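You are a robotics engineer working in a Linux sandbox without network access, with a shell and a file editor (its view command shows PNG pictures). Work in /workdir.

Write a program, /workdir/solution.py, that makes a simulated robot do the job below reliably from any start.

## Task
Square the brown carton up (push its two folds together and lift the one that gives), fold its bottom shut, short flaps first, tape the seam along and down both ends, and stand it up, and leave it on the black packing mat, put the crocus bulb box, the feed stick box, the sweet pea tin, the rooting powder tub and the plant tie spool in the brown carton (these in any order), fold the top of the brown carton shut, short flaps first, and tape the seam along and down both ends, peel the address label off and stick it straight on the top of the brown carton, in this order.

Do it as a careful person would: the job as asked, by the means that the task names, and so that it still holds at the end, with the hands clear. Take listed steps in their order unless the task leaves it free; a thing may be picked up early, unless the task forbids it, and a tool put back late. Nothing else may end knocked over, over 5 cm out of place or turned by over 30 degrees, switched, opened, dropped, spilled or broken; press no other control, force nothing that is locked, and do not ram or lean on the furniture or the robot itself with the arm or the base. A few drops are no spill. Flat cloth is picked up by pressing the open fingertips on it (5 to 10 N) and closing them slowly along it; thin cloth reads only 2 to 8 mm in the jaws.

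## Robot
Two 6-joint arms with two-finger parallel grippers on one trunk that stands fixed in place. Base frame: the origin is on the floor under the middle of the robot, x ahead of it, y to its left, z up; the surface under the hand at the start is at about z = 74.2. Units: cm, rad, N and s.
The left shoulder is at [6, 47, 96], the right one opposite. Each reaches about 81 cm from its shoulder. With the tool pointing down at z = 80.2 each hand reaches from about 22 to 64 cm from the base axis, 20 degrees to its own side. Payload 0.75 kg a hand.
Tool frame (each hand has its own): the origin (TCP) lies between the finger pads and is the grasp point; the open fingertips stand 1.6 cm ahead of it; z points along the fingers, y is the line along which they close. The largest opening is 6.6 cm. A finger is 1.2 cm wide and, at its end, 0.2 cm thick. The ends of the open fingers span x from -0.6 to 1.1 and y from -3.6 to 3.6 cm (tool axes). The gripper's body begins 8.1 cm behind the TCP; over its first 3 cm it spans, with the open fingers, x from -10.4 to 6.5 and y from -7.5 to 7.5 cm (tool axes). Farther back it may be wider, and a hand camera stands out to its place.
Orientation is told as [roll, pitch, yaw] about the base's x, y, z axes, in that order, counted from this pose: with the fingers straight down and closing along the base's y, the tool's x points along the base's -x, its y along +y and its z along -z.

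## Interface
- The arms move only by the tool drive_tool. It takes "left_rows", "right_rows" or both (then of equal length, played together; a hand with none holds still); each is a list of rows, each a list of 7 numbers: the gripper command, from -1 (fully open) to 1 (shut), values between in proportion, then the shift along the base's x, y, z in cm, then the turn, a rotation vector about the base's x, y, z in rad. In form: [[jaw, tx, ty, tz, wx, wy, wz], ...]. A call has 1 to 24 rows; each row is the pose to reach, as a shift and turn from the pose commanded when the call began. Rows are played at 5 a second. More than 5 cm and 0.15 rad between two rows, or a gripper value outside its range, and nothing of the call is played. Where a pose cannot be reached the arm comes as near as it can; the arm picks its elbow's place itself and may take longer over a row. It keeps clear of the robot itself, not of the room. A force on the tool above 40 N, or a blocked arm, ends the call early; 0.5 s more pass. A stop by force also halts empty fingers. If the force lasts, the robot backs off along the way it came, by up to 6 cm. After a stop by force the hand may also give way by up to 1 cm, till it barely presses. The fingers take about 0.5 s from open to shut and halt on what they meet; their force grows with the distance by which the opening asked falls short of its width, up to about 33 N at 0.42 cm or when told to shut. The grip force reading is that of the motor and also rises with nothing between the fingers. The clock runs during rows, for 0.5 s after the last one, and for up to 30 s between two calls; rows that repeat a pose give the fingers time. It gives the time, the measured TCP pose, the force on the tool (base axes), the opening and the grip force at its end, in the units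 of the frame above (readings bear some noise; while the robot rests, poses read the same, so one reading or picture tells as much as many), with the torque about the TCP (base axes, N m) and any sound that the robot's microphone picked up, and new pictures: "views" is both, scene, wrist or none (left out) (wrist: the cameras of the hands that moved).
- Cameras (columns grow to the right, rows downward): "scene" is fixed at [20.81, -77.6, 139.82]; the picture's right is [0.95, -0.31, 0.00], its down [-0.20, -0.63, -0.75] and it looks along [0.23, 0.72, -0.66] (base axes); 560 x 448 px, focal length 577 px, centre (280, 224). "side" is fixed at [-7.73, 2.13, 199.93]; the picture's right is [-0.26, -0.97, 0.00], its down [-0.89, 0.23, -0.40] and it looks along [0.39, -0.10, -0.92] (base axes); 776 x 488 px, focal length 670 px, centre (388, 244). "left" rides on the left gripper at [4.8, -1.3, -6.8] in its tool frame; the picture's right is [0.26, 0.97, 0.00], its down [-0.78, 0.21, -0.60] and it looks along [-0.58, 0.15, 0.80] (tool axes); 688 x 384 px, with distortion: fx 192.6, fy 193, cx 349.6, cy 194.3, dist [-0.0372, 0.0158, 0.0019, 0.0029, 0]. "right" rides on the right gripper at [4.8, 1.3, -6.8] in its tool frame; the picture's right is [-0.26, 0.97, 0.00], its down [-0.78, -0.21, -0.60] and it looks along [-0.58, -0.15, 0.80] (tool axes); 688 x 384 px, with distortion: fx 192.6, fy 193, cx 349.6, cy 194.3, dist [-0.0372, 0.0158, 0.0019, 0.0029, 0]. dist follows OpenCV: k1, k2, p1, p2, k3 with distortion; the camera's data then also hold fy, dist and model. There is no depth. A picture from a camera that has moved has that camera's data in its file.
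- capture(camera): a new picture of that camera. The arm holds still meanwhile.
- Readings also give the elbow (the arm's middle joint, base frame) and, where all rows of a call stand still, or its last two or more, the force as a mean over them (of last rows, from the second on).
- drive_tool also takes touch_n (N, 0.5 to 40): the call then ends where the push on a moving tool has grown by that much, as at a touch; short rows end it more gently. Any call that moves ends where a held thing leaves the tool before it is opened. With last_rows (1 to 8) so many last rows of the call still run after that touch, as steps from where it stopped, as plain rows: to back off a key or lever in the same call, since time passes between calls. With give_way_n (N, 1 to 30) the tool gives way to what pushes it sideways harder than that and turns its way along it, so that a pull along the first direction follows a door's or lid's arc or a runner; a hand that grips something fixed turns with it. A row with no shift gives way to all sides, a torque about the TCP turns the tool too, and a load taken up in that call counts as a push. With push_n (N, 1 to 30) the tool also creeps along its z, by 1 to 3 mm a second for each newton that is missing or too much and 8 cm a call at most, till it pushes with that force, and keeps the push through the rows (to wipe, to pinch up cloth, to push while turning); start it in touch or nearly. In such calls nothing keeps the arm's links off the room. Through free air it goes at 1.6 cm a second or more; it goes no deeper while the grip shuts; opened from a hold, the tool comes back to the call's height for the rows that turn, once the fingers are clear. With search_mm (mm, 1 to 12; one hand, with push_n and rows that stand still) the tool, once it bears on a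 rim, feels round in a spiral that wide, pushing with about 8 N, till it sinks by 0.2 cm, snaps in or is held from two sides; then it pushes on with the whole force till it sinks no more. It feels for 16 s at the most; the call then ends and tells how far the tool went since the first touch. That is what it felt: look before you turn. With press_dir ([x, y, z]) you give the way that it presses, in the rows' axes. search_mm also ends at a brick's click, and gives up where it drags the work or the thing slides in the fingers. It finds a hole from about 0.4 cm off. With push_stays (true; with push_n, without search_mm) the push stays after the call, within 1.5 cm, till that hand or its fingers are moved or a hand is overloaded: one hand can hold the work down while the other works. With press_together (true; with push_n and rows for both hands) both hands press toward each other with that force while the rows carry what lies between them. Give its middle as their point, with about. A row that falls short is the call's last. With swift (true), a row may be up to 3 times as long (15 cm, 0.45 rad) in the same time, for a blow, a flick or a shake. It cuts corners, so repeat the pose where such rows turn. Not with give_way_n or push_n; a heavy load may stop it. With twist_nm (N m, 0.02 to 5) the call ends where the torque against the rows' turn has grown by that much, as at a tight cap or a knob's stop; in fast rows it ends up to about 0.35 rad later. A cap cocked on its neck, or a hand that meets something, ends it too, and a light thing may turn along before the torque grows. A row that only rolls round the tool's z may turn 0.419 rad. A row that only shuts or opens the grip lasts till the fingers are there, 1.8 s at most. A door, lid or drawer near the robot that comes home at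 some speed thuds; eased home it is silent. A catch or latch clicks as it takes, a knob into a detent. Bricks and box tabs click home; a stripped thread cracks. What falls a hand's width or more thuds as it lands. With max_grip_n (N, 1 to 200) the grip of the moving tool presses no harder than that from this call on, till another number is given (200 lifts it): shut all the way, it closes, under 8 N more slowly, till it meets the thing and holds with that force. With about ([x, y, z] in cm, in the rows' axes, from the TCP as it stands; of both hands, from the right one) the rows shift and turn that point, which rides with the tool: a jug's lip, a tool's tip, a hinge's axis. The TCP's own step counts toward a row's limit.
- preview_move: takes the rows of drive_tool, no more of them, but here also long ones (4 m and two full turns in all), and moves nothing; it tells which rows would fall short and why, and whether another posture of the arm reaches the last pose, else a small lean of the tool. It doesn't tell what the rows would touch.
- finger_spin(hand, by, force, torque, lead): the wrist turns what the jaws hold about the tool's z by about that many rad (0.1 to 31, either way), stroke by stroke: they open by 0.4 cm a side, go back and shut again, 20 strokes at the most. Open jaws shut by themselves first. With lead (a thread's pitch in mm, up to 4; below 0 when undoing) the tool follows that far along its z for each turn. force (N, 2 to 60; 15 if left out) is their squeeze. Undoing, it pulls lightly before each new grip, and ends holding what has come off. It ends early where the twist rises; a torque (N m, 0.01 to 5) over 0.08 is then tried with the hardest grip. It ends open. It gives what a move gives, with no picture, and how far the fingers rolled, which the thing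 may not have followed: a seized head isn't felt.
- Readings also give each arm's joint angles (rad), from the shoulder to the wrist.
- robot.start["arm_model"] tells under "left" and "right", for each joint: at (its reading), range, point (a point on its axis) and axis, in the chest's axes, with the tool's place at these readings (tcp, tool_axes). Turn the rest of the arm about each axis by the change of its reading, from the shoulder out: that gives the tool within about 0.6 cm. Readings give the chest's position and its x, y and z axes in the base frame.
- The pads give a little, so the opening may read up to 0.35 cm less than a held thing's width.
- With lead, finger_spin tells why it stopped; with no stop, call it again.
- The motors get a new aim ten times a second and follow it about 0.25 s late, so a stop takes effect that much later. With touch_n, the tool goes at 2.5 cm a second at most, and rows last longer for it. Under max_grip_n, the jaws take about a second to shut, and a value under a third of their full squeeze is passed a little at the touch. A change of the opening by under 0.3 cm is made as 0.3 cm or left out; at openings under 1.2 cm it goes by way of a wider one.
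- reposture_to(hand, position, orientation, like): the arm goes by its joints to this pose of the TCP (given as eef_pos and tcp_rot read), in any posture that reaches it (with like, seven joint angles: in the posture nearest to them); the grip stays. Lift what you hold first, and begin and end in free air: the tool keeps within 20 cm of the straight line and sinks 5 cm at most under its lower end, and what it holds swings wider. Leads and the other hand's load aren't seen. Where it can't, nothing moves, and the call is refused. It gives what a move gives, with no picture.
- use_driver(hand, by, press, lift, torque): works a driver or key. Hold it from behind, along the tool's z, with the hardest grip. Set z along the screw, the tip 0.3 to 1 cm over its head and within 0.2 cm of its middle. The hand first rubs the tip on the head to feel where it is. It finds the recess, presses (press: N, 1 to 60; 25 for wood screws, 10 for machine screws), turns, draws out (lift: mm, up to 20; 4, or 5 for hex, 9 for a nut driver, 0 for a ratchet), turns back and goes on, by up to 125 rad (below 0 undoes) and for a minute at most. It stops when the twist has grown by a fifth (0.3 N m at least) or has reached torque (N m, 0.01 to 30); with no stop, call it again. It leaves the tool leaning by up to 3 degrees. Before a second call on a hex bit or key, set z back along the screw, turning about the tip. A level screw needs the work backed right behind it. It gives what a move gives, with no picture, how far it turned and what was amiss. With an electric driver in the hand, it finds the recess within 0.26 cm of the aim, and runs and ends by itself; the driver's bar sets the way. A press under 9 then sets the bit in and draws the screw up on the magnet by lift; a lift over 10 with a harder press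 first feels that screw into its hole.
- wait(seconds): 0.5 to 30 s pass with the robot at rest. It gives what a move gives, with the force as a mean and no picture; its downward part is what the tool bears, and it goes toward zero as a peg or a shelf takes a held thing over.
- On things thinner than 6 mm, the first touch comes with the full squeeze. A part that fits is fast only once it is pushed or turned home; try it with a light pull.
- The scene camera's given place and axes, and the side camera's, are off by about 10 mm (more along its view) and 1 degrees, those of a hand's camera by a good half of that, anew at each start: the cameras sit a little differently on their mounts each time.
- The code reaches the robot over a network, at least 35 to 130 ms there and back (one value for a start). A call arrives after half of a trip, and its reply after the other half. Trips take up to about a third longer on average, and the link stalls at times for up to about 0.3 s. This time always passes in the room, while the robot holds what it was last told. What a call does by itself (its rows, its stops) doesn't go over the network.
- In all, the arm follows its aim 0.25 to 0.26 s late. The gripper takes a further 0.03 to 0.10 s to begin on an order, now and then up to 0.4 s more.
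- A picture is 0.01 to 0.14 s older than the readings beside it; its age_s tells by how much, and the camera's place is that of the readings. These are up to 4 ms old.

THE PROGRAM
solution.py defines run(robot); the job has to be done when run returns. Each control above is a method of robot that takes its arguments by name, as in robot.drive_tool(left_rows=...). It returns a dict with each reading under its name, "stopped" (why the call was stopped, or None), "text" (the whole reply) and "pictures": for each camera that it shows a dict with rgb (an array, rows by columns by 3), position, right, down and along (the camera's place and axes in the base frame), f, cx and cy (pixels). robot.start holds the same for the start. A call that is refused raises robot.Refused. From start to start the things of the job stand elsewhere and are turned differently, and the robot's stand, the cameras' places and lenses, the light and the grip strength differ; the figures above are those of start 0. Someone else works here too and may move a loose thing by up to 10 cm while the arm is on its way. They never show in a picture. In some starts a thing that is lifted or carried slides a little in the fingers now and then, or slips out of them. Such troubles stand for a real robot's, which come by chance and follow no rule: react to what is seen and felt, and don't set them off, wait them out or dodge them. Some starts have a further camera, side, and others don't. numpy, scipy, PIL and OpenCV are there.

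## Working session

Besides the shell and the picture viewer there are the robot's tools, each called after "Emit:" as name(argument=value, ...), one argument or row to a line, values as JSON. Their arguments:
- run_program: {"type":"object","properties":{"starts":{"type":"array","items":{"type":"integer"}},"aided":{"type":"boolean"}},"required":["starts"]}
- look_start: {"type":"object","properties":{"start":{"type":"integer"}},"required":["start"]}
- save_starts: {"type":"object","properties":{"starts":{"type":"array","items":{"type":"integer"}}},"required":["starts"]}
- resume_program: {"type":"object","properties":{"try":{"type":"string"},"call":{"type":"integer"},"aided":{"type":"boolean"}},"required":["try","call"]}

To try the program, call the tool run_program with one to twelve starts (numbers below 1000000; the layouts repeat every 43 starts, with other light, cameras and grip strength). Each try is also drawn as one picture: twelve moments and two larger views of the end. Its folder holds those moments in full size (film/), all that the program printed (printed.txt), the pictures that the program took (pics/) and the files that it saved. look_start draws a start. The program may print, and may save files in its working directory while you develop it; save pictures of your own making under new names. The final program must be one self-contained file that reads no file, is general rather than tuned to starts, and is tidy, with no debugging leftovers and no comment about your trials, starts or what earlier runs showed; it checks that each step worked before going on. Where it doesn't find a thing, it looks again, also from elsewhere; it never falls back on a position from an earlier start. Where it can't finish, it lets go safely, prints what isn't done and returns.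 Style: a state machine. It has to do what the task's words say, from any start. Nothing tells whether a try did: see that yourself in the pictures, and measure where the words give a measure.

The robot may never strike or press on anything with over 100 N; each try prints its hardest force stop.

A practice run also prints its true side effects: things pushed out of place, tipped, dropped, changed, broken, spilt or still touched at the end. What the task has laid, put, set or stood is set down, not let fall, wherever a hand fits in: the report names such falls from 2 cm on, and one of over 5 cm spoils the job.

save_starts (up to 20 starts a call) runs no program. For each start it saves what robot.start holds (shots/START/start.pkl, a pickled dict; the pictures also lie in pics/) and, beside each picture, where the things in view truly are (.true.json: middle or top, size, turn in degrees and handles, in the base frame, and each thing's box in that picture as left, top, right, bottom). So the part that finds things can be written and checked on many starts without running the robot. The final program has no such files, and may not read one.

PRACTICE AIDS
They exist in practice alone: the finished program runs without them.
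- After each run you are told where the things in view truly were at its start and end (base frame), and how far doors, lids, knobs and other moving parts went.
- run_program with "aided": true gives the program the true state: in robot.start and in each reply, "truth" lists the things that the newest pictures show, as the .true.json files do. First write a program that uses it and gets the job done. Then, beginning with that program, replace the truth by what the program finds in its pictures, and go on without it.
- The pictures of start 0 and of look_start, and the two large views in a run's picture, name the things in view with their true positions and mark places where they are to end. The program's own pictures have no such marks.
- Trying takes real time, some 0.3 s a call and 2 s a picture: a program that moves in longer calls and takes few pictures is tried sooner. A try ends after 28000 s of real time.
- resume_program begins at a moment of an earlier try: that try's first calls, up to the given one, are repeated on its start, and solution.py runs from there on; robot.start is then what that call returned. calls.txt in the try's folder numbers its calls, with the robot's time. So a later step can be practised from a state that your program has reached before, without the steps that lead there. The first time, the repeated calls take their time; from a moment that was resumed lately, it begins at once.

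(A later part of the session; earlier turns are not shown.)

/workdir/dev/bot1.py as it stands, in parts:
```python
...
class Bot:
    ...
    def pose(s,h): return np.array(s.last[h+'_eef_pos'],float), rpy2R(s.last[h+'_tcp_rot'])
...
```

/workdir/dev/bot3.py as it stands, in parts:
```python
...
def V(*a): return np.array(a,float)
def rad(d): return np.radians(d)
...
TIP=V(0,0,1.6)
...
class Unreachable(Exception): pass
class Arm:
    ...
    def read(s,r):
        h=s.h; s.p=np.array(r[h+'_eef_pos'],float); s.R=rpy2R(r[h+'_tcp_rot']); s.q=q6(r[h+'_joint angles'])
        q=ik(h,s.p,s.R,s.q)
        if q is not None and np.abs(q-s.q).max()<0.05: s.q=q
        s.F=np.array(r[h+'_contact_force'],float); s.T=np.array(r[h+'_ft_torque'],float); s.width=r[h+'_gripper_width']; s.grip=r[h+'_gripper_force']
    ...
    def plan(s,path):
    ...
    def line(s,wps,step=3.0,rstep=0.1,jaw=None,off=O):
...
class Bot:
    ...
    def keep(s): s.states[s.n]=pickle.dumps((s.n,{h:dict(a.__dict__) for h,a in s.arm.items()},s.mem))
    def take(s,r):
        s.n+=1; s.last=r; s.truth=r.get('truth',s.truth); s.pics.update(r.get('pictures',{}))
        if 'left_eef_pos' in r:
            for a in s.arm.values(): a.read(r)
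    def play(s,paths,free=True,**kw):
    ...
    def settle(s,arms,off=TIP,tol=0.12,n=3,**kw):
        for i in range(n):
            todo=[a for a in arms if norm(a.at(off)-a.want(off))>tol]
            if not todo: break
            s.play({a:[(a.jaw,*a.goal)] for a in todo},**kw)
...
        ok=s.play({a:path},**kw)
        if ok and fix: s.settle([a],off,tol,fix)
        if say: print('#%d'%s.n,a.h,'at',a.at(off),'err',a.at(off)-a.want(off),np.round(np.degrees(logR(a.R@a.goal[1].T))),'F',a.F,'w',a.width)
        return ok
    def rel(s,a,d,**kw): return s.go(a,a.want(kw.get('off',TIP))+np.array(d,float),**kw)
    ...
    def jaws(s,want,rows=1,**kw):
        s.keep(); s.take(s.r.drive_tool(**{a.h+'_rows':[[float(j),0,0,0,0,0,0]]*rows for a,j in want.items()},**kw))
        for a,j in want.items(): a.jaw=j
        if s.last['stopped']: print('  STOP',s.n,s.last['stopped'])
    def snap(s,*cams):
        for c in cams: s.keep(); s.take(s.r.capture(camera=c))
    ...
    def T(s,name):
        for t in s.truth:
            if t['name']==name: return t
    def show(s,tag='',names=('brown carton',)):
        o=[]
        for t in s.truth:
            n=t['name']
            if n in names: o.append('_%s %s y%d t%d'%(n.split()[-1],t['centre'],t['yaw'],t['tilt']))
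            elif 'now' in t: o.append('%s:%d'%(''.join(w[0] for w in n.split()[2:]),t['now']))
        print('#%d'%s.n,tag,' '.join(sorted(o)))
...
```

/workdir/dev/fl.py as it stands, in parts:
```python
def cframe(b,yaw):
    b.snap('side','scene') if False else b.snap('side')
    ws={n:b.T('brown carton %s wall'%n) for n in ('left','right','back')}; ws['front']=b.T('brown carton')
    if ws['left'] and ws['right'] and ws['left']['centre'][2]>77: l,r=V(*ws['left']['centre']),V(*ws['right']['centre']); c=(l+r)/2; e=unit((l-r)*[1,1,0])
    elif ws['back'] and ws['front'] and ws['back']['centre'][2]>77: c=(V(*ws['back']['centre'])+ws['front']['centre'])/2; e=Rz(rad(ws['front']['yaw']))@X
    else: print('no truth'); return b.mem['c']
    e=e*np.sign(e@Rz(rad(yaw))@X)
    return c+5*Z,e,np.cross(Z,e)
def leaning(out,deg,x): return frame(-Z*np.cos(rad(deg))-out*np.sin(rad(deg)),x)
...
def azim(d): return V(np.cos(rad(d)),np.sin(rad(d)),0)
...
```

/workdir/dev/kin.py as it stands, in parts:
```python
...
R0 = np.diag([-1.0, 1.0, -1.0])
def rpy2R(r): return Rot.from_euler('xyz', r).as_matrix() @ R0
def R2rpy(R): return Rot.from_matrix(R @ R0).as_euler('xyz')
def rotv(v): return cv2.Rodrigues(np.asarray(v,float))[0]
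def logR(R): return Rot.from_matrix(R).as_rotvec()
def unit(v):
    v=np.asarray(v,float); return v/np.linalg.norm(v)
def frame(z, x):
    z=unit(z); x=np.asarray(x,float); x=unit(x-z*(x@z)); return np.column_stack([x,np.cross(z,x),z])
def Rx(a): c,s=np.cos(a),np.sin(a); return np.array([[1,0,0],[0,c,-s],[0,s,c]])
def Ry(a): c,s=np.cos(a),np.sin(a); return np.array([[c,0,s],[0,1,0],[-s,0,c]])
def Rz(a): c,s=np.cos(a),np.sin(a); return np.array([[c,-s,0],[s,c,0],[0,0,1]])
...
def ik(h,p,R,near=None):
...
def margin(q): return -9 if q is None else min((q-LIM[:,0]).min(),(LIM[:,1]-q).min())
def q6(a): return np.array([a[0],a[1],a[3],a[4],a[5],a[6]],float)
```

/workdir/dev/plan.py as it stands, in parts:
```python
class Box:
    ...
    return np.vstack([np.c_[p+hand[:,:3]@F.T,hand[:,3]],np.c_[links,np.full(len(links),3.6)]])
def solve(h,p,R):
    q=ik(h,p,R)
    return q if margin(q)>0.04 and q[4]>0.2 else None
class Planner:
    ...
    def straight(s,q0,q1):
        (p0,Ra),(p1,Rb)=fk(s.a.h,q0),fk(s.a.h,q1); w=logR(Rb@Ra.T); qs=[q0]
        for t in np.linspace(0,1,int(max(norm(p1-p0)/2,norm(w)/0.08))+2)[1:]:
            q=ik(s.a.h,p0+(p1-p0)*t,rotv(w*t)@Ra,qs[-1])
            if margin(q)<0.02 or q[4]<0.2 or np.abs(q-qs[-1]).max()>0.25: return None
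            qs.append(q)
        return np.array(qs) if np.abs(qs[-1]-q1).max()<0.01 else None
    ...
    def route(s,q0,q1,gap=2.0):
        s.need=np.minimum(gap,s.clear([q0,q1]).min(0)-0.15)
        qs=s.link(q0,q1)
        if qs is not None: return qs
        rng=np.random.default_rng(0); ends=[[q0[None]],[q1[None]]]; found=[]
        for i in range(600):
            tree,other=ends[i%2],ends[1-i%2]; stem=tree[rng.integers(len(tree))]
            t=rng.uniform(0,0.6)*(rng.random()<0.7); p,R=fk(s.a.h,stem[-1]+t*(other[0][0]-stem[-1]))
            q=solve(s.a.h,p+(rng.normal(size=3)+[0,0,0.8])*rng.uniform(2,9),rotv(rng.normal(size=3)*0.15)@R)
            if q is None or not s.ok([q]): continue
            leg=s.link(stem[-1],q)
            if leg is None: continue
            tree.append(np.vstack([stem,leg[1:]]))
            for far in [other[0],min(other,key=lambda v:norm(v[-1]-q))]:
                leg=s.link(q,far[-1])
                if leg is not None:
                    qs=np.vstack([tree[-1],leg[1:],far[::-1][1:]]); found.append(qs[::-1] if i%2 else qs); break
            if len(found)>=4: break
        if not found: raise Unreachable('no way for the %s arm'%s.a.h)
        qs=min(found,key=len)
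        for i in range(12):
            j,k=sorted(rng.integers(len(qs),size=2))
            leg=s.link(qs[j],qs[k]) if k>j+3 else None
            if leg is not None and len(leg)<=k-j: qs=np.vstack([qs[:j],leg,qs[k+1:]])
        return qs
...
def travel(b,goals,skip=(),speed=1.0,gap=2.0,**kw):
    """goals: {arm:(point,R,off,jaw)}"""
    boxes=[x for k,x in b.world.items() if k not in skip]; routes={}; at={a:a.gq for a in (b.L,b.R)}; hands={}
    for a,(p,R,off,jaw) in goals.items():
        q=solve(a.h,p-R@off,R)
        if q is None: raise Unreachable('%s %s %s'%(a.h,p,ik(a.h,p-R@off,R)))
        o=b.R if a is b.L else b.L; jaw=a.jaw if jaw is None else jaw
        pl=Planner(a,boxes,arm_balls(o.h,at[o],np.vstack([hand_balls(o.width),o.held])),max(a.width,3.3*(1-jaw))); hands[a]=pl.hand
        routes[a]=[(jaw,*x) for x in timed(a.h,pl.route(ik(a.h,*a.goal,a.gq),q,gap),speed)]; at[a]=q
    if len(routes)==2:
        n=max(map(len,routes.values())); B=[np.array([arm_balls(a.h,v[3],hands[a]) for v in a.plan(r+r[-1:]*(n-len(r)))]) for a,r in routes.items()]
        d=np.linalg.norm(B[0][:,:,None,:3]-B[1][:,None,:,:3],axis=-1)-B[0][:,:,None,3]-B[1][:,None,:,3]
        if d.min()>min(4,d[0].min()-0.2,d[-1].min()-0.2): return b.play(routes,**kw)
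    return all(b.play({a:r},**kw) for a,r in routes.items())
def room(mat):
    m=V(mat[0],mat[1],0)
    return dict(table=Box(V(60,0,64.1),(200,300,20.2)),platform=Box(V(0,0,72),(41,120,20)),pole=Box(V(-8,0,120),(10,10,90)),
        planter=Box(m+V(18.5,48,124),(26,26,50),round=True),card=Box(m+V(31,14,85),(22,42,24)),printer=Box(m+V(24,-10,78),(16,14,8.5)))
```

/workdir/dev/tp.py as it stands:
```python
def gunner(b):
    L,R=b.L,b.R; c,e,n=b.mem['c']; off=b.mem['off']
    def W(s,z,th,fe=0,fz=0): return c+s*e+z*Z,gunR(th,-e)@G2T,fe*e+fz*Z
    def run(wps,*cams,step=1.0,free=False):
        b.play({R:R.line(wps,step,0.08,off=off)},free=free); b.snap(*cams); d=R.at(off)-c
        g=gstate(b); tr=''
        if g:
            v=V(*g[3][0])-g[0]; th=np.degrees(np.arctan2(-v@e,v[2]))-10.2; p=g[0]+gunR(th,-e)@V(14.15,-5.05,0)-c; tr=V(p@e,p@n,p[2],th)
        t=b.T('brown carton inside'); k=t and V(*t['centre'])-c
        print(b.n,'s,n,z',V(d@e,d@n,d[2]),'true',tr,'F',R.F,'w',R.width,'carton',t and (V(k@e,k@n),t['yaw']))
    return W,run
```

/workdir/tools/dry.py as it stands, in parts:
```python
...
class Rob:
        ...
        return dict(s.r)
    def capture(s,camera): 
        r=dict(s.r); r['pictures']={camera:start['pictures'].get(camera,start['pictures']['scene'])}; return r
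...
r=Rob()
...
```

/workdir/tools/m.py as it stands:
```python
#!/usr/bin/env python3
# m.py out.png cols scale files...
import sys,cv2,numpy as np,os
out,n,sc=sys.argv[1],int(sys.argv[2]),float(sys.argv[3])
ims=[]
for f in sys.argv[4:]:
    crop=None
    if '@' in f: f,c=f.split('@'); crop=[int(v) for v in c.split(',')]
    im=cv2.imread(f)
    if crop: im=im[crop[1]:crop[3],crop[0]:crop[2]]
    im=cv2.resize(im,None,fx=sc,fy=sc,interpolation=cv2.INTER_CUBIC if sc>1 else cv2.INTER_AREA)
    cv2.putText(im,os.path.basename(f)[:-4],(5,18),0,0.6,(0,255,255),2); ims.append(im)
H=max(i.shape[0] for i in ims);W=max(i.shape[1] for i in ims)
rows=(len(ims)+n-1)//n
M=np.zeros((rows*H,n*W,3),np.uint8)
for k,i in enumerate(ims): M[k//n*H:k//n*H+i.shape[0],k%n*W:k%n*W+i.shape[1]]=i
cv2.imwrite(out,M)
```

```bash
cd /workdir; python3 - <<'E'
s=open('dev/plan.py').read()
s=s.replace("""def solve(h,p,R):
    q=ik(h,p,R)
    return q if margin(q)>0.04 and q[4]>0.2 else None""","""def solve(h,p,R,bend=1):
    q=ik(h,p,R)
    if q is not None and bend<0: q=ik(h,p,R,q+[0,0,0,-np.pi*np.sign(q[3]),-2*q[4],-np.pi*np.sign(q[5])])
    return q if margin(q)>0.04 and q[4]*bend>0.2 else None""")
s=s.replace("or q[4]<0.2 or","or q[4]*np.sign(q0[4])<0.2 or")
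s=s.replace("rotv(rng.normal(size=3)*0.15)@R)","rotv(rng.normal(size=3)*0.15)@R,np.sign(q0[4]))")
s=s.replace("q=solve(a.h,p-R@off,R)\n","q=solve(a.h,p-R@off,R,np.sign(a.gq[4]))\n")
s=s.replace("def room(","""def reposture(b,a,p,R,bend):
    q=solve(a.h,p,R,bend)
    if q is None: raise Unreachable('reposture %s'%ik(a.h,p,R))
    b.keep(); b.take(b.r.reposture_to(hand=a.h,position=p.tolist(),orientation=R2rpy(R).tolist(),like=[q[0],q[1],0.0,*map(float,q[2:])]))
    print(b.last['text'][:100],b.last['clock'],a.q,q,a.p-p)
    a.aim=(p,R); a.gq=a.q.copy(); a.goal=(a.p,a.R); a.side=np.zeros(6); a.bias=np.zeros(6); a.lost=True
def room(""")
open('dev/plan.py','w').write(s)
s=open('tools/dry.py').read()
s=s.replace("    def capture(","""    def reposture_to(s,hand,position,orientation,like):
        h=hand; s.pose[h]=(np.array(position),S.rpy2R(orientation)); s.q[h]=S.q6(like); s.r[h+'_eef_pos']=position; s.r[h+'_tcp_rot']=orientation; s.r[h+'_joint angles']=like; s.t+=4
        return dict(s.r)
    def capture(""")
open('tools/dry.py','w').write(s)
E
cat > dev/gun.py <<'E'
def gunR(th,travel=-X):
    gx=-np.sin(rad(th))*travel-np.cos(rad(th))*Z; gy=np.sin(rad(th))*Z-np.cos(rad(th))*travel
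    return np.column_stack([gx,gy,np.cross(gx,gy)])
G2T=np.diag([1.0,-1.0,-1.0])
def gstate(b):
    t=b.T('red tape gun'); return t and (t['centre'],t['yaw'],t['tilt'],t['handles'])
def rollup(roller,Rg,R1,s0):
    w=logR(R1@Rg.T); path=[]
    for s in np.linspace(s0,1,17):
        Rk=rotv(w*s)@Rg; gz=Rk[:,2]
        path.append((V(*roller[:2],74.1+1.2*np.sqrt(1-gz[2]**2)),Rk@G2T))
    return path
def takegun(b,e,gxg=-18.6):
    R=b.R; t=b.T('red tape gun') or dict(centre=[42.9,-35.8],yaw=5)
    Rg=Rz(rad(t['yaw'])); roller=V(*t['centre'][:2],76.9)+Rg@V(14.15,-5.05,0)
    g=roller+Rg@V(gxg,3.36,-0.9); Rt=Rg@Rx(rad(9))@G2T
    travel(b,{R:(g+24*Z,R0,O,-0.3)}); reposture(b,R,g+20*Z,Rt,-1)
    b.go(R,g+8*Z,Rt,off=O); b.go(R,g+3*Z,off=O,fix=1); b.go(R,g,off=O,step=1,fix=1,say=1)
    b.jaws({R:1},2)
    off=G2T.T@(Rg.T@(roller-R.p)); foot=off+V(0,0,2.9); b.mem['off']=off; b.mem['gun']=(roller,Rg)
    R1=gunR(10,-e); path=rollup(roller,Rg,R1,0.12)
    R.load=(0.002,V(8.6,-0.6,-0.9))
    b.play({R:R.line(path,off=foot)},free=False)
    R.load=(0.005,V(8.6,-0.6,-0.9))
    b.go(R,V(*roller[:2],80),R1@G2T,off=foot,say=1)
    R.held=np.array([[18.6,3.36,-.9,3.2],[15,1,-.9,3.5],[8.1,-2.3,-.9,6.2],[-4.9,0,-.9,2.5],[-9,0,-.9,2]]); R.point=off
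    return off
def look(b,a,target,frm,up=Z,jaw=-1):
    d=unit(np.array(target)-frm); R=frame(d,up); R=R@Ry(rad(17))
    b.go(a,frm-R@V(4.8,-1.3 if a.h=='left' else 1.3,-6.8),R,off=O,jaw=jaw)
E
cat > dev/e36.py <<'E'
def main(b):
    L,R=b.L,b.R
    c,e,n=b.mem['c']=cframe(b,-45); print(c,e)
    b.world['carton']=Box(c-8.6*Z,(23,16,18.3),np.column_stack([e,n,Z]))
    off=takegun(b,e); W,run=gunner(b); run([W(0,0,0)][:0]+[(None,None)],'scene')
    travel(b,{R:(*W(15.5,-4.5,-10)[:2],off,None)}); b.settle([R],off); run([(None,None)],'scene',free=True)
    run([W(13.3,-4.5,-10),W(13.1,-4.5,-10,-3)],'scene')
    run([W(13.1,1.5,-10,-3),W(12.3,2.6,-10,-3,2),W(10,2.4,-10,-1,0),W(9,2.0,-10,0,-6),W(3,2.0,-5,0,-6)],'scene')
    b.go(L,F=O,free=False); b.rel(L,3*Z-e); b.snap('left'); b.show()
    Rt=leaning(azim(80),45,Z); p=c+1*e+4*n+0.55*Z
    travel(b,{L:(p+azim(80)*10+10*Z,Rt,TIP,1)},skip=('carton',))
    run([W(-3,1.9,10,0,-6),W(-9,1.8,45,0,-6)],'scene','left'); b.show()
    b.go(L,p+1.5*Z); b.go(L,p,F=-12*Z,free=False)
    run([W(-11.35,1.8,55,0,-4),W(-12.6,1.3,60,0,-2),W(-12.8,0,65,2,0),W(-12.55,-1,65,3,0)],'scene')
    run([W(-12.55,-5.5,65,3,0)],'scene','side')
    for th in (50,40,32,24): run([W(-12.55-max(0,(36-th)*0.05),-5.5,th,3,0)],'scene')
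    run([W(-14,-5.5,24),W(-19,-4,24)],'scene','side',free=True); b.show()
E
./mk -r 053 115 dev/sq.py dev/fl.py dev/gun.py dev/tp.py dev/e36.py; python3 tools/dry.py
```

```text
Traceback KeyError 'centre' [('main', 441), ('run', 434)]
 t=20
```

```bash
cd /workdir; sed -i "s/k=t and V(\*t\['centre'\])-c/k=t and V(*t['top'])-c/" dev/tp.py; ./mk -r 053 115 dev/sq.py dev/fl.py dev/gun.py dev/tp.py dev/e36.py; python3 tools/dry.py
```

```text
ok t=67
```

Emit:
resume_program(
  try="053_start21",
  call=115,
  aided=true,
)

```text
start 21: the program ran to its end; ended at 252 s after 49 calls; force stops 0; side effects: sw carton front bottom is still touched; sw gun is still touched; picture: runs/057_start21/film.png
truly, at the start (base frame, cm): brown carton middle [38.5, 0.5, 74.4], turned -90.0 degrees; black packing mat top [38.5, -7.0, 74.2], turned 90.0 degrees; crocus bulb box middle [33.4, 27.2, 76.0], turned -89.0 degrees; brown carton inside top [34.0, 0.5, 82.0], turned -90.0 degrees; feed stick box middle [42.5, 24.8, 75.2], turned -70.0 degrees; sweet pea tin middle [54.4, 19.2, 75.1], turned -37.0 degrees; rooting powder tub middle [56.6, 27.4, 76.0], turned -85.0 degrees; plant tie spool middle [56.5, 3.4, 76.0], turned 29.0 degrees; address label middle [61.5, -17.0, 81.5], turned -90.0 degrees; hanging planter middle [57.0, 41.0, 121.1], turned 90.0 degrees; brown carton front bottom flap middle [29.6, 0.5, 74.4], turned to 0.0 degrees (shut 90.0, open 0.0); brown carton back bottom flap middle [29.6, -14.5, 75.3], turned to 0.0 degrees (shut 90.0, open 0.0); brown carton left wall middle [38.5, 4.0, 75.0], turned to 2.0 degrees (shut 90.0, open 0.0); brown carton left bottom flap middle [30.0, 4.0, 75.0], turned to 0.0 degrees (shut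 90.0, open 0.0); brown carton back wall middle [38.5, -14.5, 75.3], turned to 178.0 degrees (shut 90.0, open 0.0); brown carton left top flap middle [47.0, 4.0, 75.0], turned to 0.0 degrees (shut 90.0, open 0.0)
truly, at the end (base frame, cm): brown carton middle [43.5, -4.7, 86.8], turned 134.0 degrees; crocus bulb box middle [33.4, 27.2, 76.0], turned -89.0 degrees; brown carton inside top [38.0, -10.1, 91.3], turned 134.0 degrees; feed stick box middle [42.5, 24.8, 75.2], turned -70.0 degrees; sweet pea tin middle [54.4, 19.2, 75.1], turned -37.0 degrees; rooting powder tub middle [56.6, 27.4, 76.0], turned -85.0 degrees; plant tie spool middle [56.5, 3.4, 76.0], turned 29.0 degrees; address label middle [61.5, -17.0, 81.5], turned -90.0 degrees; brown carton front bottom flap middle [40.8, -7.4, 92.0], turned to 88.5 degrees (shut 90.0, open 0.0); red tape gun middle [23.1, 4.6, 102.8], turned -52.0 degrees; brown carton back bottom flap middle [34.8, -12.3, 91.9], turned to 90.0 degrees (shut 90.0, open 0.0); brown carton left bottom flap middle [43.0, -15.0, 91.5], turned to 90.1 degrees (shut 90.0, open 0.0); brown carton right bottom flap middle [32.5, -4.7, 91.5], turned to 89.7 degrees (shut 90.0, open 0.0); brown carton left wall middle [45.6, -17.9, 86.8], turned to 87.5 degrees (shut 90.0, open 0.0); brown carton right wall middle [30.0, -1.9, 86.8], turned to 87.5 degrees (shut 90.0, open 0.0); brown carton back wall middle [32.1, -15.0, 86.8], turned to 92.5 degrees (shut 90.0, open 0.0)
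truly, parts that move: brown carton front bottom flap turns from 90 (shut) to 0 (open) degrees: 0 at the start, 0 to 88.5 on the way, 88.5 at the end; brown carton back bottom flap turns from 90 (shut) to 0 (open) degrees: 0 at the start, 0 to 90.3 on the way, 90 at the end; brown carton left wall turns from 90 (shut) to 0 (open) degrees: 2 at the start, 2 to 87.5 on the way, 87.5 at the end; brown carton left bottom flap turns from 90 (shut) to 0 (open) degrees: 0 at the start, 0 to 90.2 on the way, 90.1 at the end; brown carton back wall turns from 90 (shut) to 0 (open) degrees: 178 at the start, 92.5 to 178 on the way, 92.5 at the end; brown carton left top flap turns from 90 (shut) to 0 (open) degrees: 0 at the start, 0 to 0 on the way, 0 at the end; brown carton right bottom flap turns from 90 (shut) to 0 (open) degrees: 90.2 at the start, 89.7 to 90.2 on the way, 89.7 at the end; brown carton right wall turns from 90 (shut) to 0 (open) degrees: 87.4 at the start, 87.4 to 87.5 on the way, 87.5 at the end
[37.65 -9.9  91.8 ] [ 0.69 -0.72 -0.  ]
clock: 185.4
left_eef_pos: [33.4, -5.34, 93.89]
left_tcp_rot: [-0.005, 0.7, 2.337]
left_contact_forc 185.4 [ 0.18 -0.02  1.96 -2.97 -1.2   0.03] [ 0.18 -0.02  1.95 -2.97 -1.21  0.03] [-0.53  0.1  -0.64]
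#121 right at [ 38.62 -37.8   75.97] err [ 0.01  0.07 -0.03] [ 0. -0. -0.] F [1.3 0.4 4.1] w 4.28
#125 right at [ 57.23 -39.58  79.45] err [-0.21  0.01 -0.55] [ 0.  1. -0.] F [ -0.6   1.1 -10. ] w 2.07
127 s,n,z [ 34.99  -9.31 -11.91] true [ 33.49  -9.01 -12.4    7.65] F [ 0.3  0.6 -8.5] w 2.07 carton (array([0.32, 0.04]), 134.0)
133 s,n,z [15.51  0.01 -4.39] true [ 13.93   0.06  -4.64 -12.34] F [-4.3 -1.  -5.7] w 2.07 carton (array([ 0.39, -0.03]), 134.0)
  ++ 134 {'heard': 'rip'}
135 s,n,z [13.87 -0.08 -4.51] true [ 12.83  -0.03  -4.98 -10.63] F [11.4 -2.9 -5.7] w 2.07 carton (array([ 0.39, -0.03]), 134.0)
  ++ 136 {'heard': 'rip, rip, rip'}
137 s,n,z [ 3.32 -0.05  1.91] true [ 2.24  0.12  1.65 -5.96] F [5.6 2.6 2.8] w 2.05 carton (array([ 0.39, -0.03]), 134.0)
  ++ 138 {'heard': 'rip'}
#140  _carton [43.4, -4.8, 86.8] y134 t90 bbf:90 bw:92 fbf:88 lbf:90 rbf:90 rtf:0 rw:87
  ++ 143 {'heard': 'rip, rip, rip, rip'}
  ++ 144 {'heard': 'rip'}
146 s,n,z [-9.11  0.25  1.78] true [-9.52  0.19  1.71 42.04] F [ 0.5 -7.9  2.5] w 2.07 carton (array([0.32, 0.18]), 134.0)
#146  _carton [43.5, -4.7, 86.8] y134 t90 bbf:90 fbf:88 ftf:0 lbf:90 lw:87 rbf:89 rw:87
150 s,n,z [-12.11   0.16  -0.84] true [-12.53   0.06  -1.09  63.18] F [-1.9  2.2  0. ] w 2.05 carton (array([0.39, 0.11]), 134.0)
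153 s,n,z [-11.96   0.08  -5.24] true [-12.64   0.06  -5.59  62.6 ] F [-1.7  3.5 -0.6] w 2.05 carton (array([0.39, 0.11]), 134.0)
155 s,n,z [-11.78  -0.09  -5.97] true [-12.56   0.04  -6.26  49.24] F [-2.5 10.3 -9.1] w 2.07 carton (array([0.39, 0.11]), 134.0)
  ++ 156 {'heard': 'snap'}
157 s,n,z [-11.91  -0.08  -5.87] true [-12.92   0.01  -6.17  39.1 ] F [-2.   9.9 -6.9] w 2.07 carton (array([0.39, 0.11]), 134.0)
159 s,n,z [-12.57   0.01  -5.53] true [-13.64  -0.04  -5.83  30.92] F [-3.5 10.5 -4.7] w 2.07 carton (array([0.39, 0.11]), 134.0)
161 s,n,z [-13.01   0.15  -5.22] true [-14.24  -0.3   -5.4   22.65] F [-3.  10.4 -3.2] w 2.07 carton (array([0.39, 0.11]), 134.0)
164 s,n,z [-19.05  -0.02  -3.97] true [-20.29  -0.39  -4.02  20.58] F [ 0.8 -9.1 -3.3] w 2.07 carton (array([0.39, 0.11]), 134.0)
#164  _carton [43.5, -4.7, 86.8] y134 t90 bbf:90 bw:92 fbf:88 lbf:90 lw:87 rbf:89 rw:87
```

```bash
cd /workdir; ls; ls dev tools; ls runs | tail -5; cat mk; cat tools/last.sh; ls runs/057_start21 runs/057_start21/pics | head -80
```

```text
__pycache__
dev
mk
pics
runs
shots
solution.py
start0
tmp
tools
dev:
base0.py
bot0.py
bot1.py
bot2.py
bot3.py
cam.py
e1.py
e10.py
e11.py
e12.py
e13.py
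e14.py
e15.py
e16.py
e17.py
e18.py
e19.py
e2.py
e20.py
e21.py
e22.py
e23.py
e24.py
e25.py
e26.py
e27.py
e28.py
e29.py
e3.py
e30.py
e31.py
e32.py
e33.py
e34.py
e35.py
e36.py
e4.py
e5.py
e6.py
e7.py
e8.py
e9.py
fl.py
gun.py
kin.py
plan.py
sq.py
tp.py
wrap.py

tools:
common.py
dq.py
dry.py
fitb.py
fitc.py
fric.py
fric2.py
fric3.py
last.sh
ld.py
m.py
mont.py
plot.py
rect.py
st.py
stiff.py
summ.py
summ2.py
053_start21
054_start21
055_start21
056_start21
057_start21
#!/usr/bin/env python3
# mk [-r RUN CALL] files...   builds solution.py; with -r the arm state after that call is put in
import sys,pickle,base64,os,py_compile,glob
os.chdir('/workdir'); a=sys.argv[1:]; res='None'
if a[0]=='-r':
    run=glob.glob('runs/%s*'%a[1])[0]; S=pickle.load(open(run+'/states.pkl','rb')); n=int(a[2]); a=a[3:]
    res=repr(base64.b64encode(S[n]).decode())
src=''.join(open(f).read() for f in ['dev/kin.py','dev/cam.py','dev/bot3.py','dev/plan.py']+a)
src+='\nRESUME=%s\n'%res+open('dev/wrap.py').read()
open('solution.py','w').write(src); py_compile.compile('solution.py',doraise=True)
#!/bin/bash
# last.sh cols scale cam:n ...   montage of the newest pictures of the newest run
cd /workdir; P=${RUN:-$(ls -dt runs/* | head -1)}/pics; c=$1; s=$2; shift 2; F=""
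for a in "$@"; do cam=${a%%:*}; r=${a#*:}; n=${r%%@*}; crop=""; [[ $r == *@* ]] && crop="@${r#*@}"; for f in $(ls $P/*_$cam.png | tail -$n); do F="$F $f$crop"; done; done
python3 tools/m.py tmp/a.png $c $s $F
runs/057_start21:
calls.txt
film
film.png
pics
printed.txt
solution.py
states.pkl

runs/057_start21/pics:
148_left.json
148_left.png
149_side.json
149_side.png
162_scene.json
162_scene.png
168_scene.json
168_scene.png
170_scene.json
170_scene.png
172_scene.json
172_scene.png
175_left.json
175_left.png
181_scene.json
181_scene.png
182_left.json
182_left.png
186_scene.json
186_scene.png
188_scene.json
188_scene.png
189_side.json
189_side.png
191_scene.json
191_scene.png
193_scene.json
193_scene.png
195_scene.json
195_scene.png
197_scene.json
197_scene.png
199_scene.json
199_scene.png
200_side.json
200_side.png
```

```bash
cd /workdir; cat dev/kin.py dev/cam.py dev/bot3.py
```

```text
import numpy as np, cv2
from scipy.spatial.transform import Rotation as Rot
R0 = np.diag([-1.0, 1.0, -1.0])
def rpy2R(r): return Rot.from_euler('xyz', r).as_matrix() @ R0
def R2rpy(R): return Rot.from_matrix(R @ R0).as_euler('xyz')
def rotv(v): return cv2.Rodrigues(np.asarray(v,float))[0]
def logR(R): return Rot.from_matrix(R).as_rotvec()
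def unit(v):
    v=np.asarray(v,float); return v/np.linalg.norm(v)
def frame(z, x):
    z=unit(z); x=np.asarray(x,float); x=unit(x-z*(x@z)); return np.column_stack([x,np.cross(z,x),z])
def Rx(a): c,s=np.cos(a),np.sin(a); return np.array([[1,0,0],[0,c,-s],[0,s,c]])
def Ry(a): c,s=np.cos(a),np.sin(a); return np.array([[c,0,s],[0,1,0],[-s,0,c]])
def Rz(a): c,s=np.cos(a),np.sin(a); return np.array([[c,-s,0],[s,c,0],[0,0,1]])
SG={'left':-1.0,'right':1.0}
SH={'left':np.array([6,47,96.]),'right':np.array([6,-47,96.])}
UP=np.array([5.955,0,30.]); FORE=30.0; HAND=19.98
LIM=np.array([[-3.054,3.054],[-1.815,1.2217],[0.035,3.1067],[-3.054,3.054],[-1.8326,2.199],[-3.054,3.054]])
def fk(h,q,full=False):
    s=SG[h]
    A=Rz(s*q[0]); B=A@Ry(q[1]); e=SH[h]+B@UP
    C=B@Ry(q[2]); w=e+C[:,2]*FORE
    D=C@Rz(s*q[3]); E=D@Ry(q[4]); F=E@Rz(s*q[5])
    p=w+F[:,2]*HAND
    if full:
        ax=np.array([[0,0,s],A[:,1],A[:,1],s*C[:,2],D[:,1],s*F[:,2]]); pt=np.array([SH[h],SH[h],e,w,w,w])
        return p,F,ax,pt
    return p,F
def jac(h,q):
    p,F,ax,pt=fk(h,q,True)
    return np.vstack([np.cross(ax,p-pt).T,ax.T])
def ik(h,p,R,near=None):
    s=SG[h]; w=p-R[:,2]*HAND-SH[h]
    q0=np.arctan2(w[1],w[0]); r=np.hypot(w[0],w[1]); d=np.hypot(r,w[2]); L=np.linalg.norm(UP); off=np.arctan2(UP[0],UP[2])
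    c=(d*d-L*L-FORE**2)/(2*L*FORE)
    if abs(c)>1: return None
    b=np.arccos(c); a=np.arctan2(r,w[2])-np.arctan2(FORE*np.sin(b),L+FORE*np.cos(b))
    q1=a-off; q2=b+off
    M=(Rz(q0)@Ry(q1+q2)).T@R
    q4=np.arccos(np.clip(M[2,2],-1,1)); q3=np.arctan2(M[1,2],M[0,2]); q5=np.arctan2(M[2,1],-M[2,0])
    wrap=lambda x:(x+np.pi)%(2*np.pi)-np.pi
    S=[np.array([s*q0,q1,q2,s*q3,q4,s*q5]),np.array([s*q0,q1,q2,s*wrap(q3+np.pi),-q4,s*wrap(q5+np.pi)])]
    if near is None: return S[0]
    for q in S:
        for i in (3,5): q[i]=near[i]+wrap(q[i]-near[i])
    return min(S,key=lambda q:np.abs(q-near).sum())
def margin(q): return -9 if q is None else min((q-LIM[:,0]).min(),(LIM[:,1]-q).min())
def q6(a): return np.array([a[0],a[1],a[3],a[4],a[5],a[6]],float)
class Cam:
    def __init__(s,pic):
        s.rgb=pic.get('rgb'); s.p=np.array(pic['position'],float)
        U,_,V=np.linalg.svd(np.column_stack([pic['right'],pic['down'],pic['along']])); s.R=U@V
        s.f=np.array([pic['f'],pic.get('fy',pic['f'])],float); s.c=np.array([pic['cx'],pic['cy']],float)
        s.dist=np.array(pic.get('dist',np.zeros(5)),float)
    def project(s,P):
        Q=(np.asarray(P,float)-s.p)@s.R; z=np.maximum(Q[...,2],1e-3); x,y=Q[...,0]/z,Q[...,1]/z
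        k1,k2,p1,p2,k3=s.dist; r=np.minimum(x*x+y*y,9); g=1+r*(k1+r*(k2+r*k3))
        return np.stack([x*g+2*p1*x*y+p2*(r+2*x*x),y*g+p1*(r+2*y*y)+2*p2*x*y],-1)*s.f+s.c-0.5
    def ray(s,uv):
        uv=np.asarray(uv,float); K=np.array([[s.f[0],0,s.c[0]-.5],[0,s.f[1],s.c[1]-.5],[0,0,1]])
        n=cv2.undistortPointsIter(uv.reshape(-1,1,2),K,s.dist,None,None,(3,40,1e-6)).reshape(-1,2)
        d=np.c_[n,np.ones(len(n))]@s.R.T
        return (d/np.linalg.norm(d,axis=1,keepdims=True)).reshape(uv.shape[:-1]+(3,))
    def on_plane(s,uv,z):
        d=s.ray(uv); return s.p+d*((z-s.p[2])/d[...,2:3])
np.set_printoptions(suppress=True,linewidth=200,precision=2)
HANDS=('left','right')
X,Y,Z=np.eye(3)
O=np.zeros(3)
def V(*a): return np.array(a,float)
def rad(d): return np.radians(d)
def norm(v): return float(np.linalg.norm(v))
TIP=V(0,0,1.6)
BAND={'left':V(.0051,.0098,.0083,.0025,.0022,.006),'right':V(.0062,.0062,.0098,.0025,.0022,.003)}
SAG={'left':V(.007,.002,.009,.001),'right':V(.0005,-.0005,.006,.0027)}
SOFT=V(1,1,1,3.3,3,3)
def sag(h,q,load):
    p,F,ax,pt=fk(h,q,True); w=pt[3]
    def torque(c,k): return np.cross(c-pt,-Z)[:k].ravel().reshape(-1,3).__mul__(ax[:k]).sum(1).tolist()+[0]*(6-k)
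    G=np.array([torque(pt[2],2),torque(w,3),torque(w+10*F[:,2],6),torque(w+10*F[:,0],6),torque(p+F@load[1],6)])/30
    return SOFT*(np.r_[SAG[h],load[0]]@G)
KP=V(86,265,227,70,75,15)
def jaw_for(w): return float(np.clip(1-2*w/6.6,-1,1))
class Unreachable(Exception): pass
class Arm:
    force=O; point=TIP; lost=False
    def __init__(s,h,r):
        s.h=h; s.read(r); s.aim=(s.p+0.9*Z,R0); s.goal=(s.p,s.R); s.gq=s.q.copy(); s.bias=np.zeros(6); s.side=np.zeros(6); s.load=(0,O); s.held=np.zeros((0,4))
        s.jaw=1.0 if s.grip>3 else jaw_for(s.width)
    def read(s,r):
        h=s.h; s.p=np.array(r[h+'_eef_pos'],float); s.R=rpy2R(r[h+'_tcp_rot']); s.q=q6(r[h+'_joint angles'])
        q=ik(h,s.p,s.R,s.q)
        if q is not None and np.abs(q-s.q).max()<0.05: s.q=q
        s.F=np.array(r[h+'_contact_force'],float); s.T=np.array(r[h+'_ft_torque'],float); s.width=r[h+'_gripper_width']; s.grip=r[h+'_gripper_force']
    def at(s,off=TIP): return s.p+s.R@off
    def want(s,off=TIP): return s.goal[0]+s.goal[1]@off
    def plan(s,path):
        q0,side,bias,out,F=s.gq,s.side,s.bias,[],s.force
        for j,p,R,*f in path:
            F=f[0] if f else F
            q=ik(s.h,p,R,q0)
            if margin(q)<0: raise Unreachable('%s %s %s'%(s.h,p,q))
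            side=np.clip(side+(q-q0)/0.0015,-1,1); bias=bias*np.exp(-norm(q-q0)/1.2); q0=q
            press=jac(s.h,q).T@np.r_[F,np.cross(R@s.point,F)]/100/KP
            out.append((j,fk(s.h,q-bias-sag(s.h,q,s.load)+BAND[s.h]*side+press),(p,R),q,side,bias,F))
        return out
    def line(s,wps,step=3.0,rstep=0.1,jaw=None,off=O):
        p0,Ra=s.goal; p0=p0+Ra@off; out=[]; j=s.jaw if jaw is None else jaw; F0=s.force
        for p,R,*f in wps:
            p=p0 if p is None else np.array(p,float); R=Ra if R is None else R; F=f[0] if f else F0
            w=logR(R@Ra.T); a=norm(w); n=max(1,int(np.ceil(max((norm(p-p0)+a*norm(off))/step,a/rstep,norm(F-F0)/4))))
            for k in range(1,n+1):
                Rk=rotv(w*k/n)@Ra; out.append((j,p0+(p-p0)*k/n-Rk@off,Rk,F0+(F-F0)*k/n))
            p0,Ra,F0=p,R,F
        return out
    def felt(s):
        t=KP*(s.q-s.gq); J=jac(s.h,s.q); Jp=J[:3]+np.cross(J[3:].T,s.R@s.point).T; w=1/(KP*BAND[s.h])
        return s.force-np.linalg.lstsq(Jp.T*w[:,None]/100,t*w,rcond=None)[0]
    def here(s):
        s.goal=(s.p,s.R)
def blend(A,B,t): return A[0]+(B[0]-A[0])*t,rotv(logR(B[1]@A[1].T)*t)@A[1]
def shorten(plans):
    out={a:[] for a in plans}; was={a:a.aim for a in plans}
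    for rows in zip(*plans.values()):
        n=int(max(max(norm(r[1][0]-was[a][0])/4.9,norm(logR(r[1][1]@was[a][1].T))/0.147) for a,r in zip(plans,rows)))+1
        for a,r in zip(plans,rows):
            out[a]+=[(r[0],blend(was[a],r[1],k/n),*r[2:]) for k in range(1,n)]+[r]; was[a]=r[1]
    return out
class Bot:
    def __init__(s, robot):
        s.r=robot; s.last=robot.start; s.truth=robot.start.get('truth',[]); s.n=0; s.pics=dict(robot.start.get('pictures',{}))
        s.arm={h:Arm(h,robot.start) for h in HANDS}; s.L,s.R=s.arm['left'],s.arm['right']
    def keep(s): s.states[s.n]=pickle.dumps((s.n,{h:dict(a.__dict__) for h,a in s.arm.items()},s.mem))
    def take(s,r):
        s.n+=1; s.last=r; s.truth=r.get('truth',s.truth); s.pics.update(r.get('pictures',{}))
        if 'left_eef_pos' in r:
            for a in s.arm.values(): a.read(r)
    def play(s,paths,free=True,**kw):
        n=max(len(v) for v in paths.values())
        plans={a:a.plan(v+v[-1:]*(n-len(v))) for a,v in paths.items()}
        plans=shorten(plans); n=len(next(iter(plans.values())))
        for k in range(0,n,24):
            rows={a.h+'_rows':[[float(j),*map(float,p-a.aim[0]),*map(float,logR(R@a.aim[1].T))] for j,(p,R),*_ in v[k:k+24]] for a,v in plans.items()}
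            opts=dict(kw)
            if k+24<n: opts.pop('views',None)
            s.keep(); s.take(s.r.drive_tool(**rows,**opts)); why=s.last['stopped']
            extra={k:v for k,v in s.last.items() if not k.startswith(('left_','right_','chest','right joints allow','left joints allow')) and not k.startswith('stop') and k not in('text','clock','truth','pictures','stopped')}
            if extra: print('  ++',s.n,str(extra)[:300])
            if any('out of reach' in k for k in extra): raise Unreachable(str(extra))
            if why:
                'as much as was asked' in why or print('  STOP',s.n,why[:150])
                for a,v in plans.items():
                    v=v[k:k+24]; a.jaw=v[-1][0]
                    if "row's line" in why:
                        i=int(why.split('row')[1].split()[0].strip(':,'))-1; i=min(i,len(v)-1)
                        p0,Ra=v[i-1][1] if i else a.aim; p1,R1=v[i][1]; d=p1-p0
                        t=(a.p-p0)@d/max(d@d,1e-9) if d@d>1e-4 else 1
                        a.aim=(p0+d*t,rotv(logR(R1@Ra.T)*np.clip(t,0,1))@Ra); a.side=np.zeros(6)
                    else: a.aim=(a.p,a.R); a.side=np.zeros(6)
                    a.gq=ik(a.h,*a.aim,a.q)+a.bias+sag(a.h,a.q,a.load); a.goal=fk(a.h,a.gq); a.force=O; a.lost=True
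                return False
            for a,v in plans.items(): a.jaw,a.aim,a.goal,a.gq,a.side,a.bias,a.force=v[k:k+24][-1]
        for a in plans:
            if (free is True or (free and a in free)) and a.lost:
                a.aim=fk(a.h,ik(a.h,*a.aim,a.q)+a.q-a.gq); a.gq=a.q.copy(); a.lost=False
            elif free is True or (free and a in free):
                a.bias=a.bias+a.q-a.gq; a.gq=a.q.copy()
        return True
    def settle(s,arms,off=TIP,tol=0.12,n=3,**kw):
        for i in range(n):
            todo=[a for a in arms if norm(a.at(off)-a.want(off))>tol]
            if not todo: break
            s.play({a:[(a.jaw,*a.goal)] for a in todo},**kw)
    def go(s,a,p=None,R=None,jaw=None,step=3.0,rstep=0.1,hold=0,fix=0,say=False,off=TIP,tol=0.12,F=None,**kw):
        path=a.line([(p,R,a.force if F is None else F)],step,rstep,jaw,off); path+=path[-1:]*hold
        ok=s.play({a:path},**kw)
        if ok and fix: s.settle([a],off,tol,fix)
        if say: print('#%d'%s.n,a.h,'at',a.at(off),'err',a.at(off)-a.want(off),np.round(np.degrees(logR(a.R@a.goal[1].T))),'F',a.F,'w',a.width)
        return ok
    def rel(s,a,d,**kw): return s.go(a,a.want(kw.get('off',TIP))+np.array(d,float),**kw)
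    def both(s,dl,dr,step=1.0,**kw):
        return s.play({a:a.line([(a.goal[0]+np.array(d,float),None)],step) for a,d in ((s.L,dl),(s.R,dr))},**kw)
    def jaws(s,want,rows=1,**kw):
        s.keep(); s.take(s.r.drive_tool(**{a.h+'_rows':[[float(j),0,0,0,0,0,0]]*rows for a,j in want.items()},**kw))
        for a,j in want.items(): a.jaw=j
        if s.last['stopped']: print('  STOP',s.n,s.last['stopped'])
    def snap(s,*cams):
        for c in cams: s.keep(); s.take(s.r.capture(camera=c))
    def wait(s,t): s.keep(); s.take(s.r.wait(seconds=t))
    def T(s,name):
        for t in s.truth:
            if t['name']==name: return t
    def show(s,tag='',names=('brown carton',)):
        o=[]
        for t in s.truth:
            n=t['name']
            if n in names: o.append('_%s %s y%d t%d'%(n.split()[-1],t['centre'],t['yaw'],t['tilt']))
            elif 'now' in t: o.append('%s:%d'%(''.join(w[0] for w in n.split()[2:]),t['now']))
        print('#%d'%s.n,tag,' '.join(sorted(o)))
    def wall(s):
        for n,f in (('left',1),('right',1),('back',-1)):
            t=s.T('brown carton %s wall'%n)
            if t: return t['now'] if f>0 else round(180-t['now'],1)
    def feel(s,a,d,most,off=TIP,step=0.3,lag=0.25):
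        d=unit(d)
        for i in range(int(most/step+0.5)):
            s.rel(a,d*step,off=off,free=False)
            if (a.want(off)-a.at(off))@d>lag: return True
        return False
```

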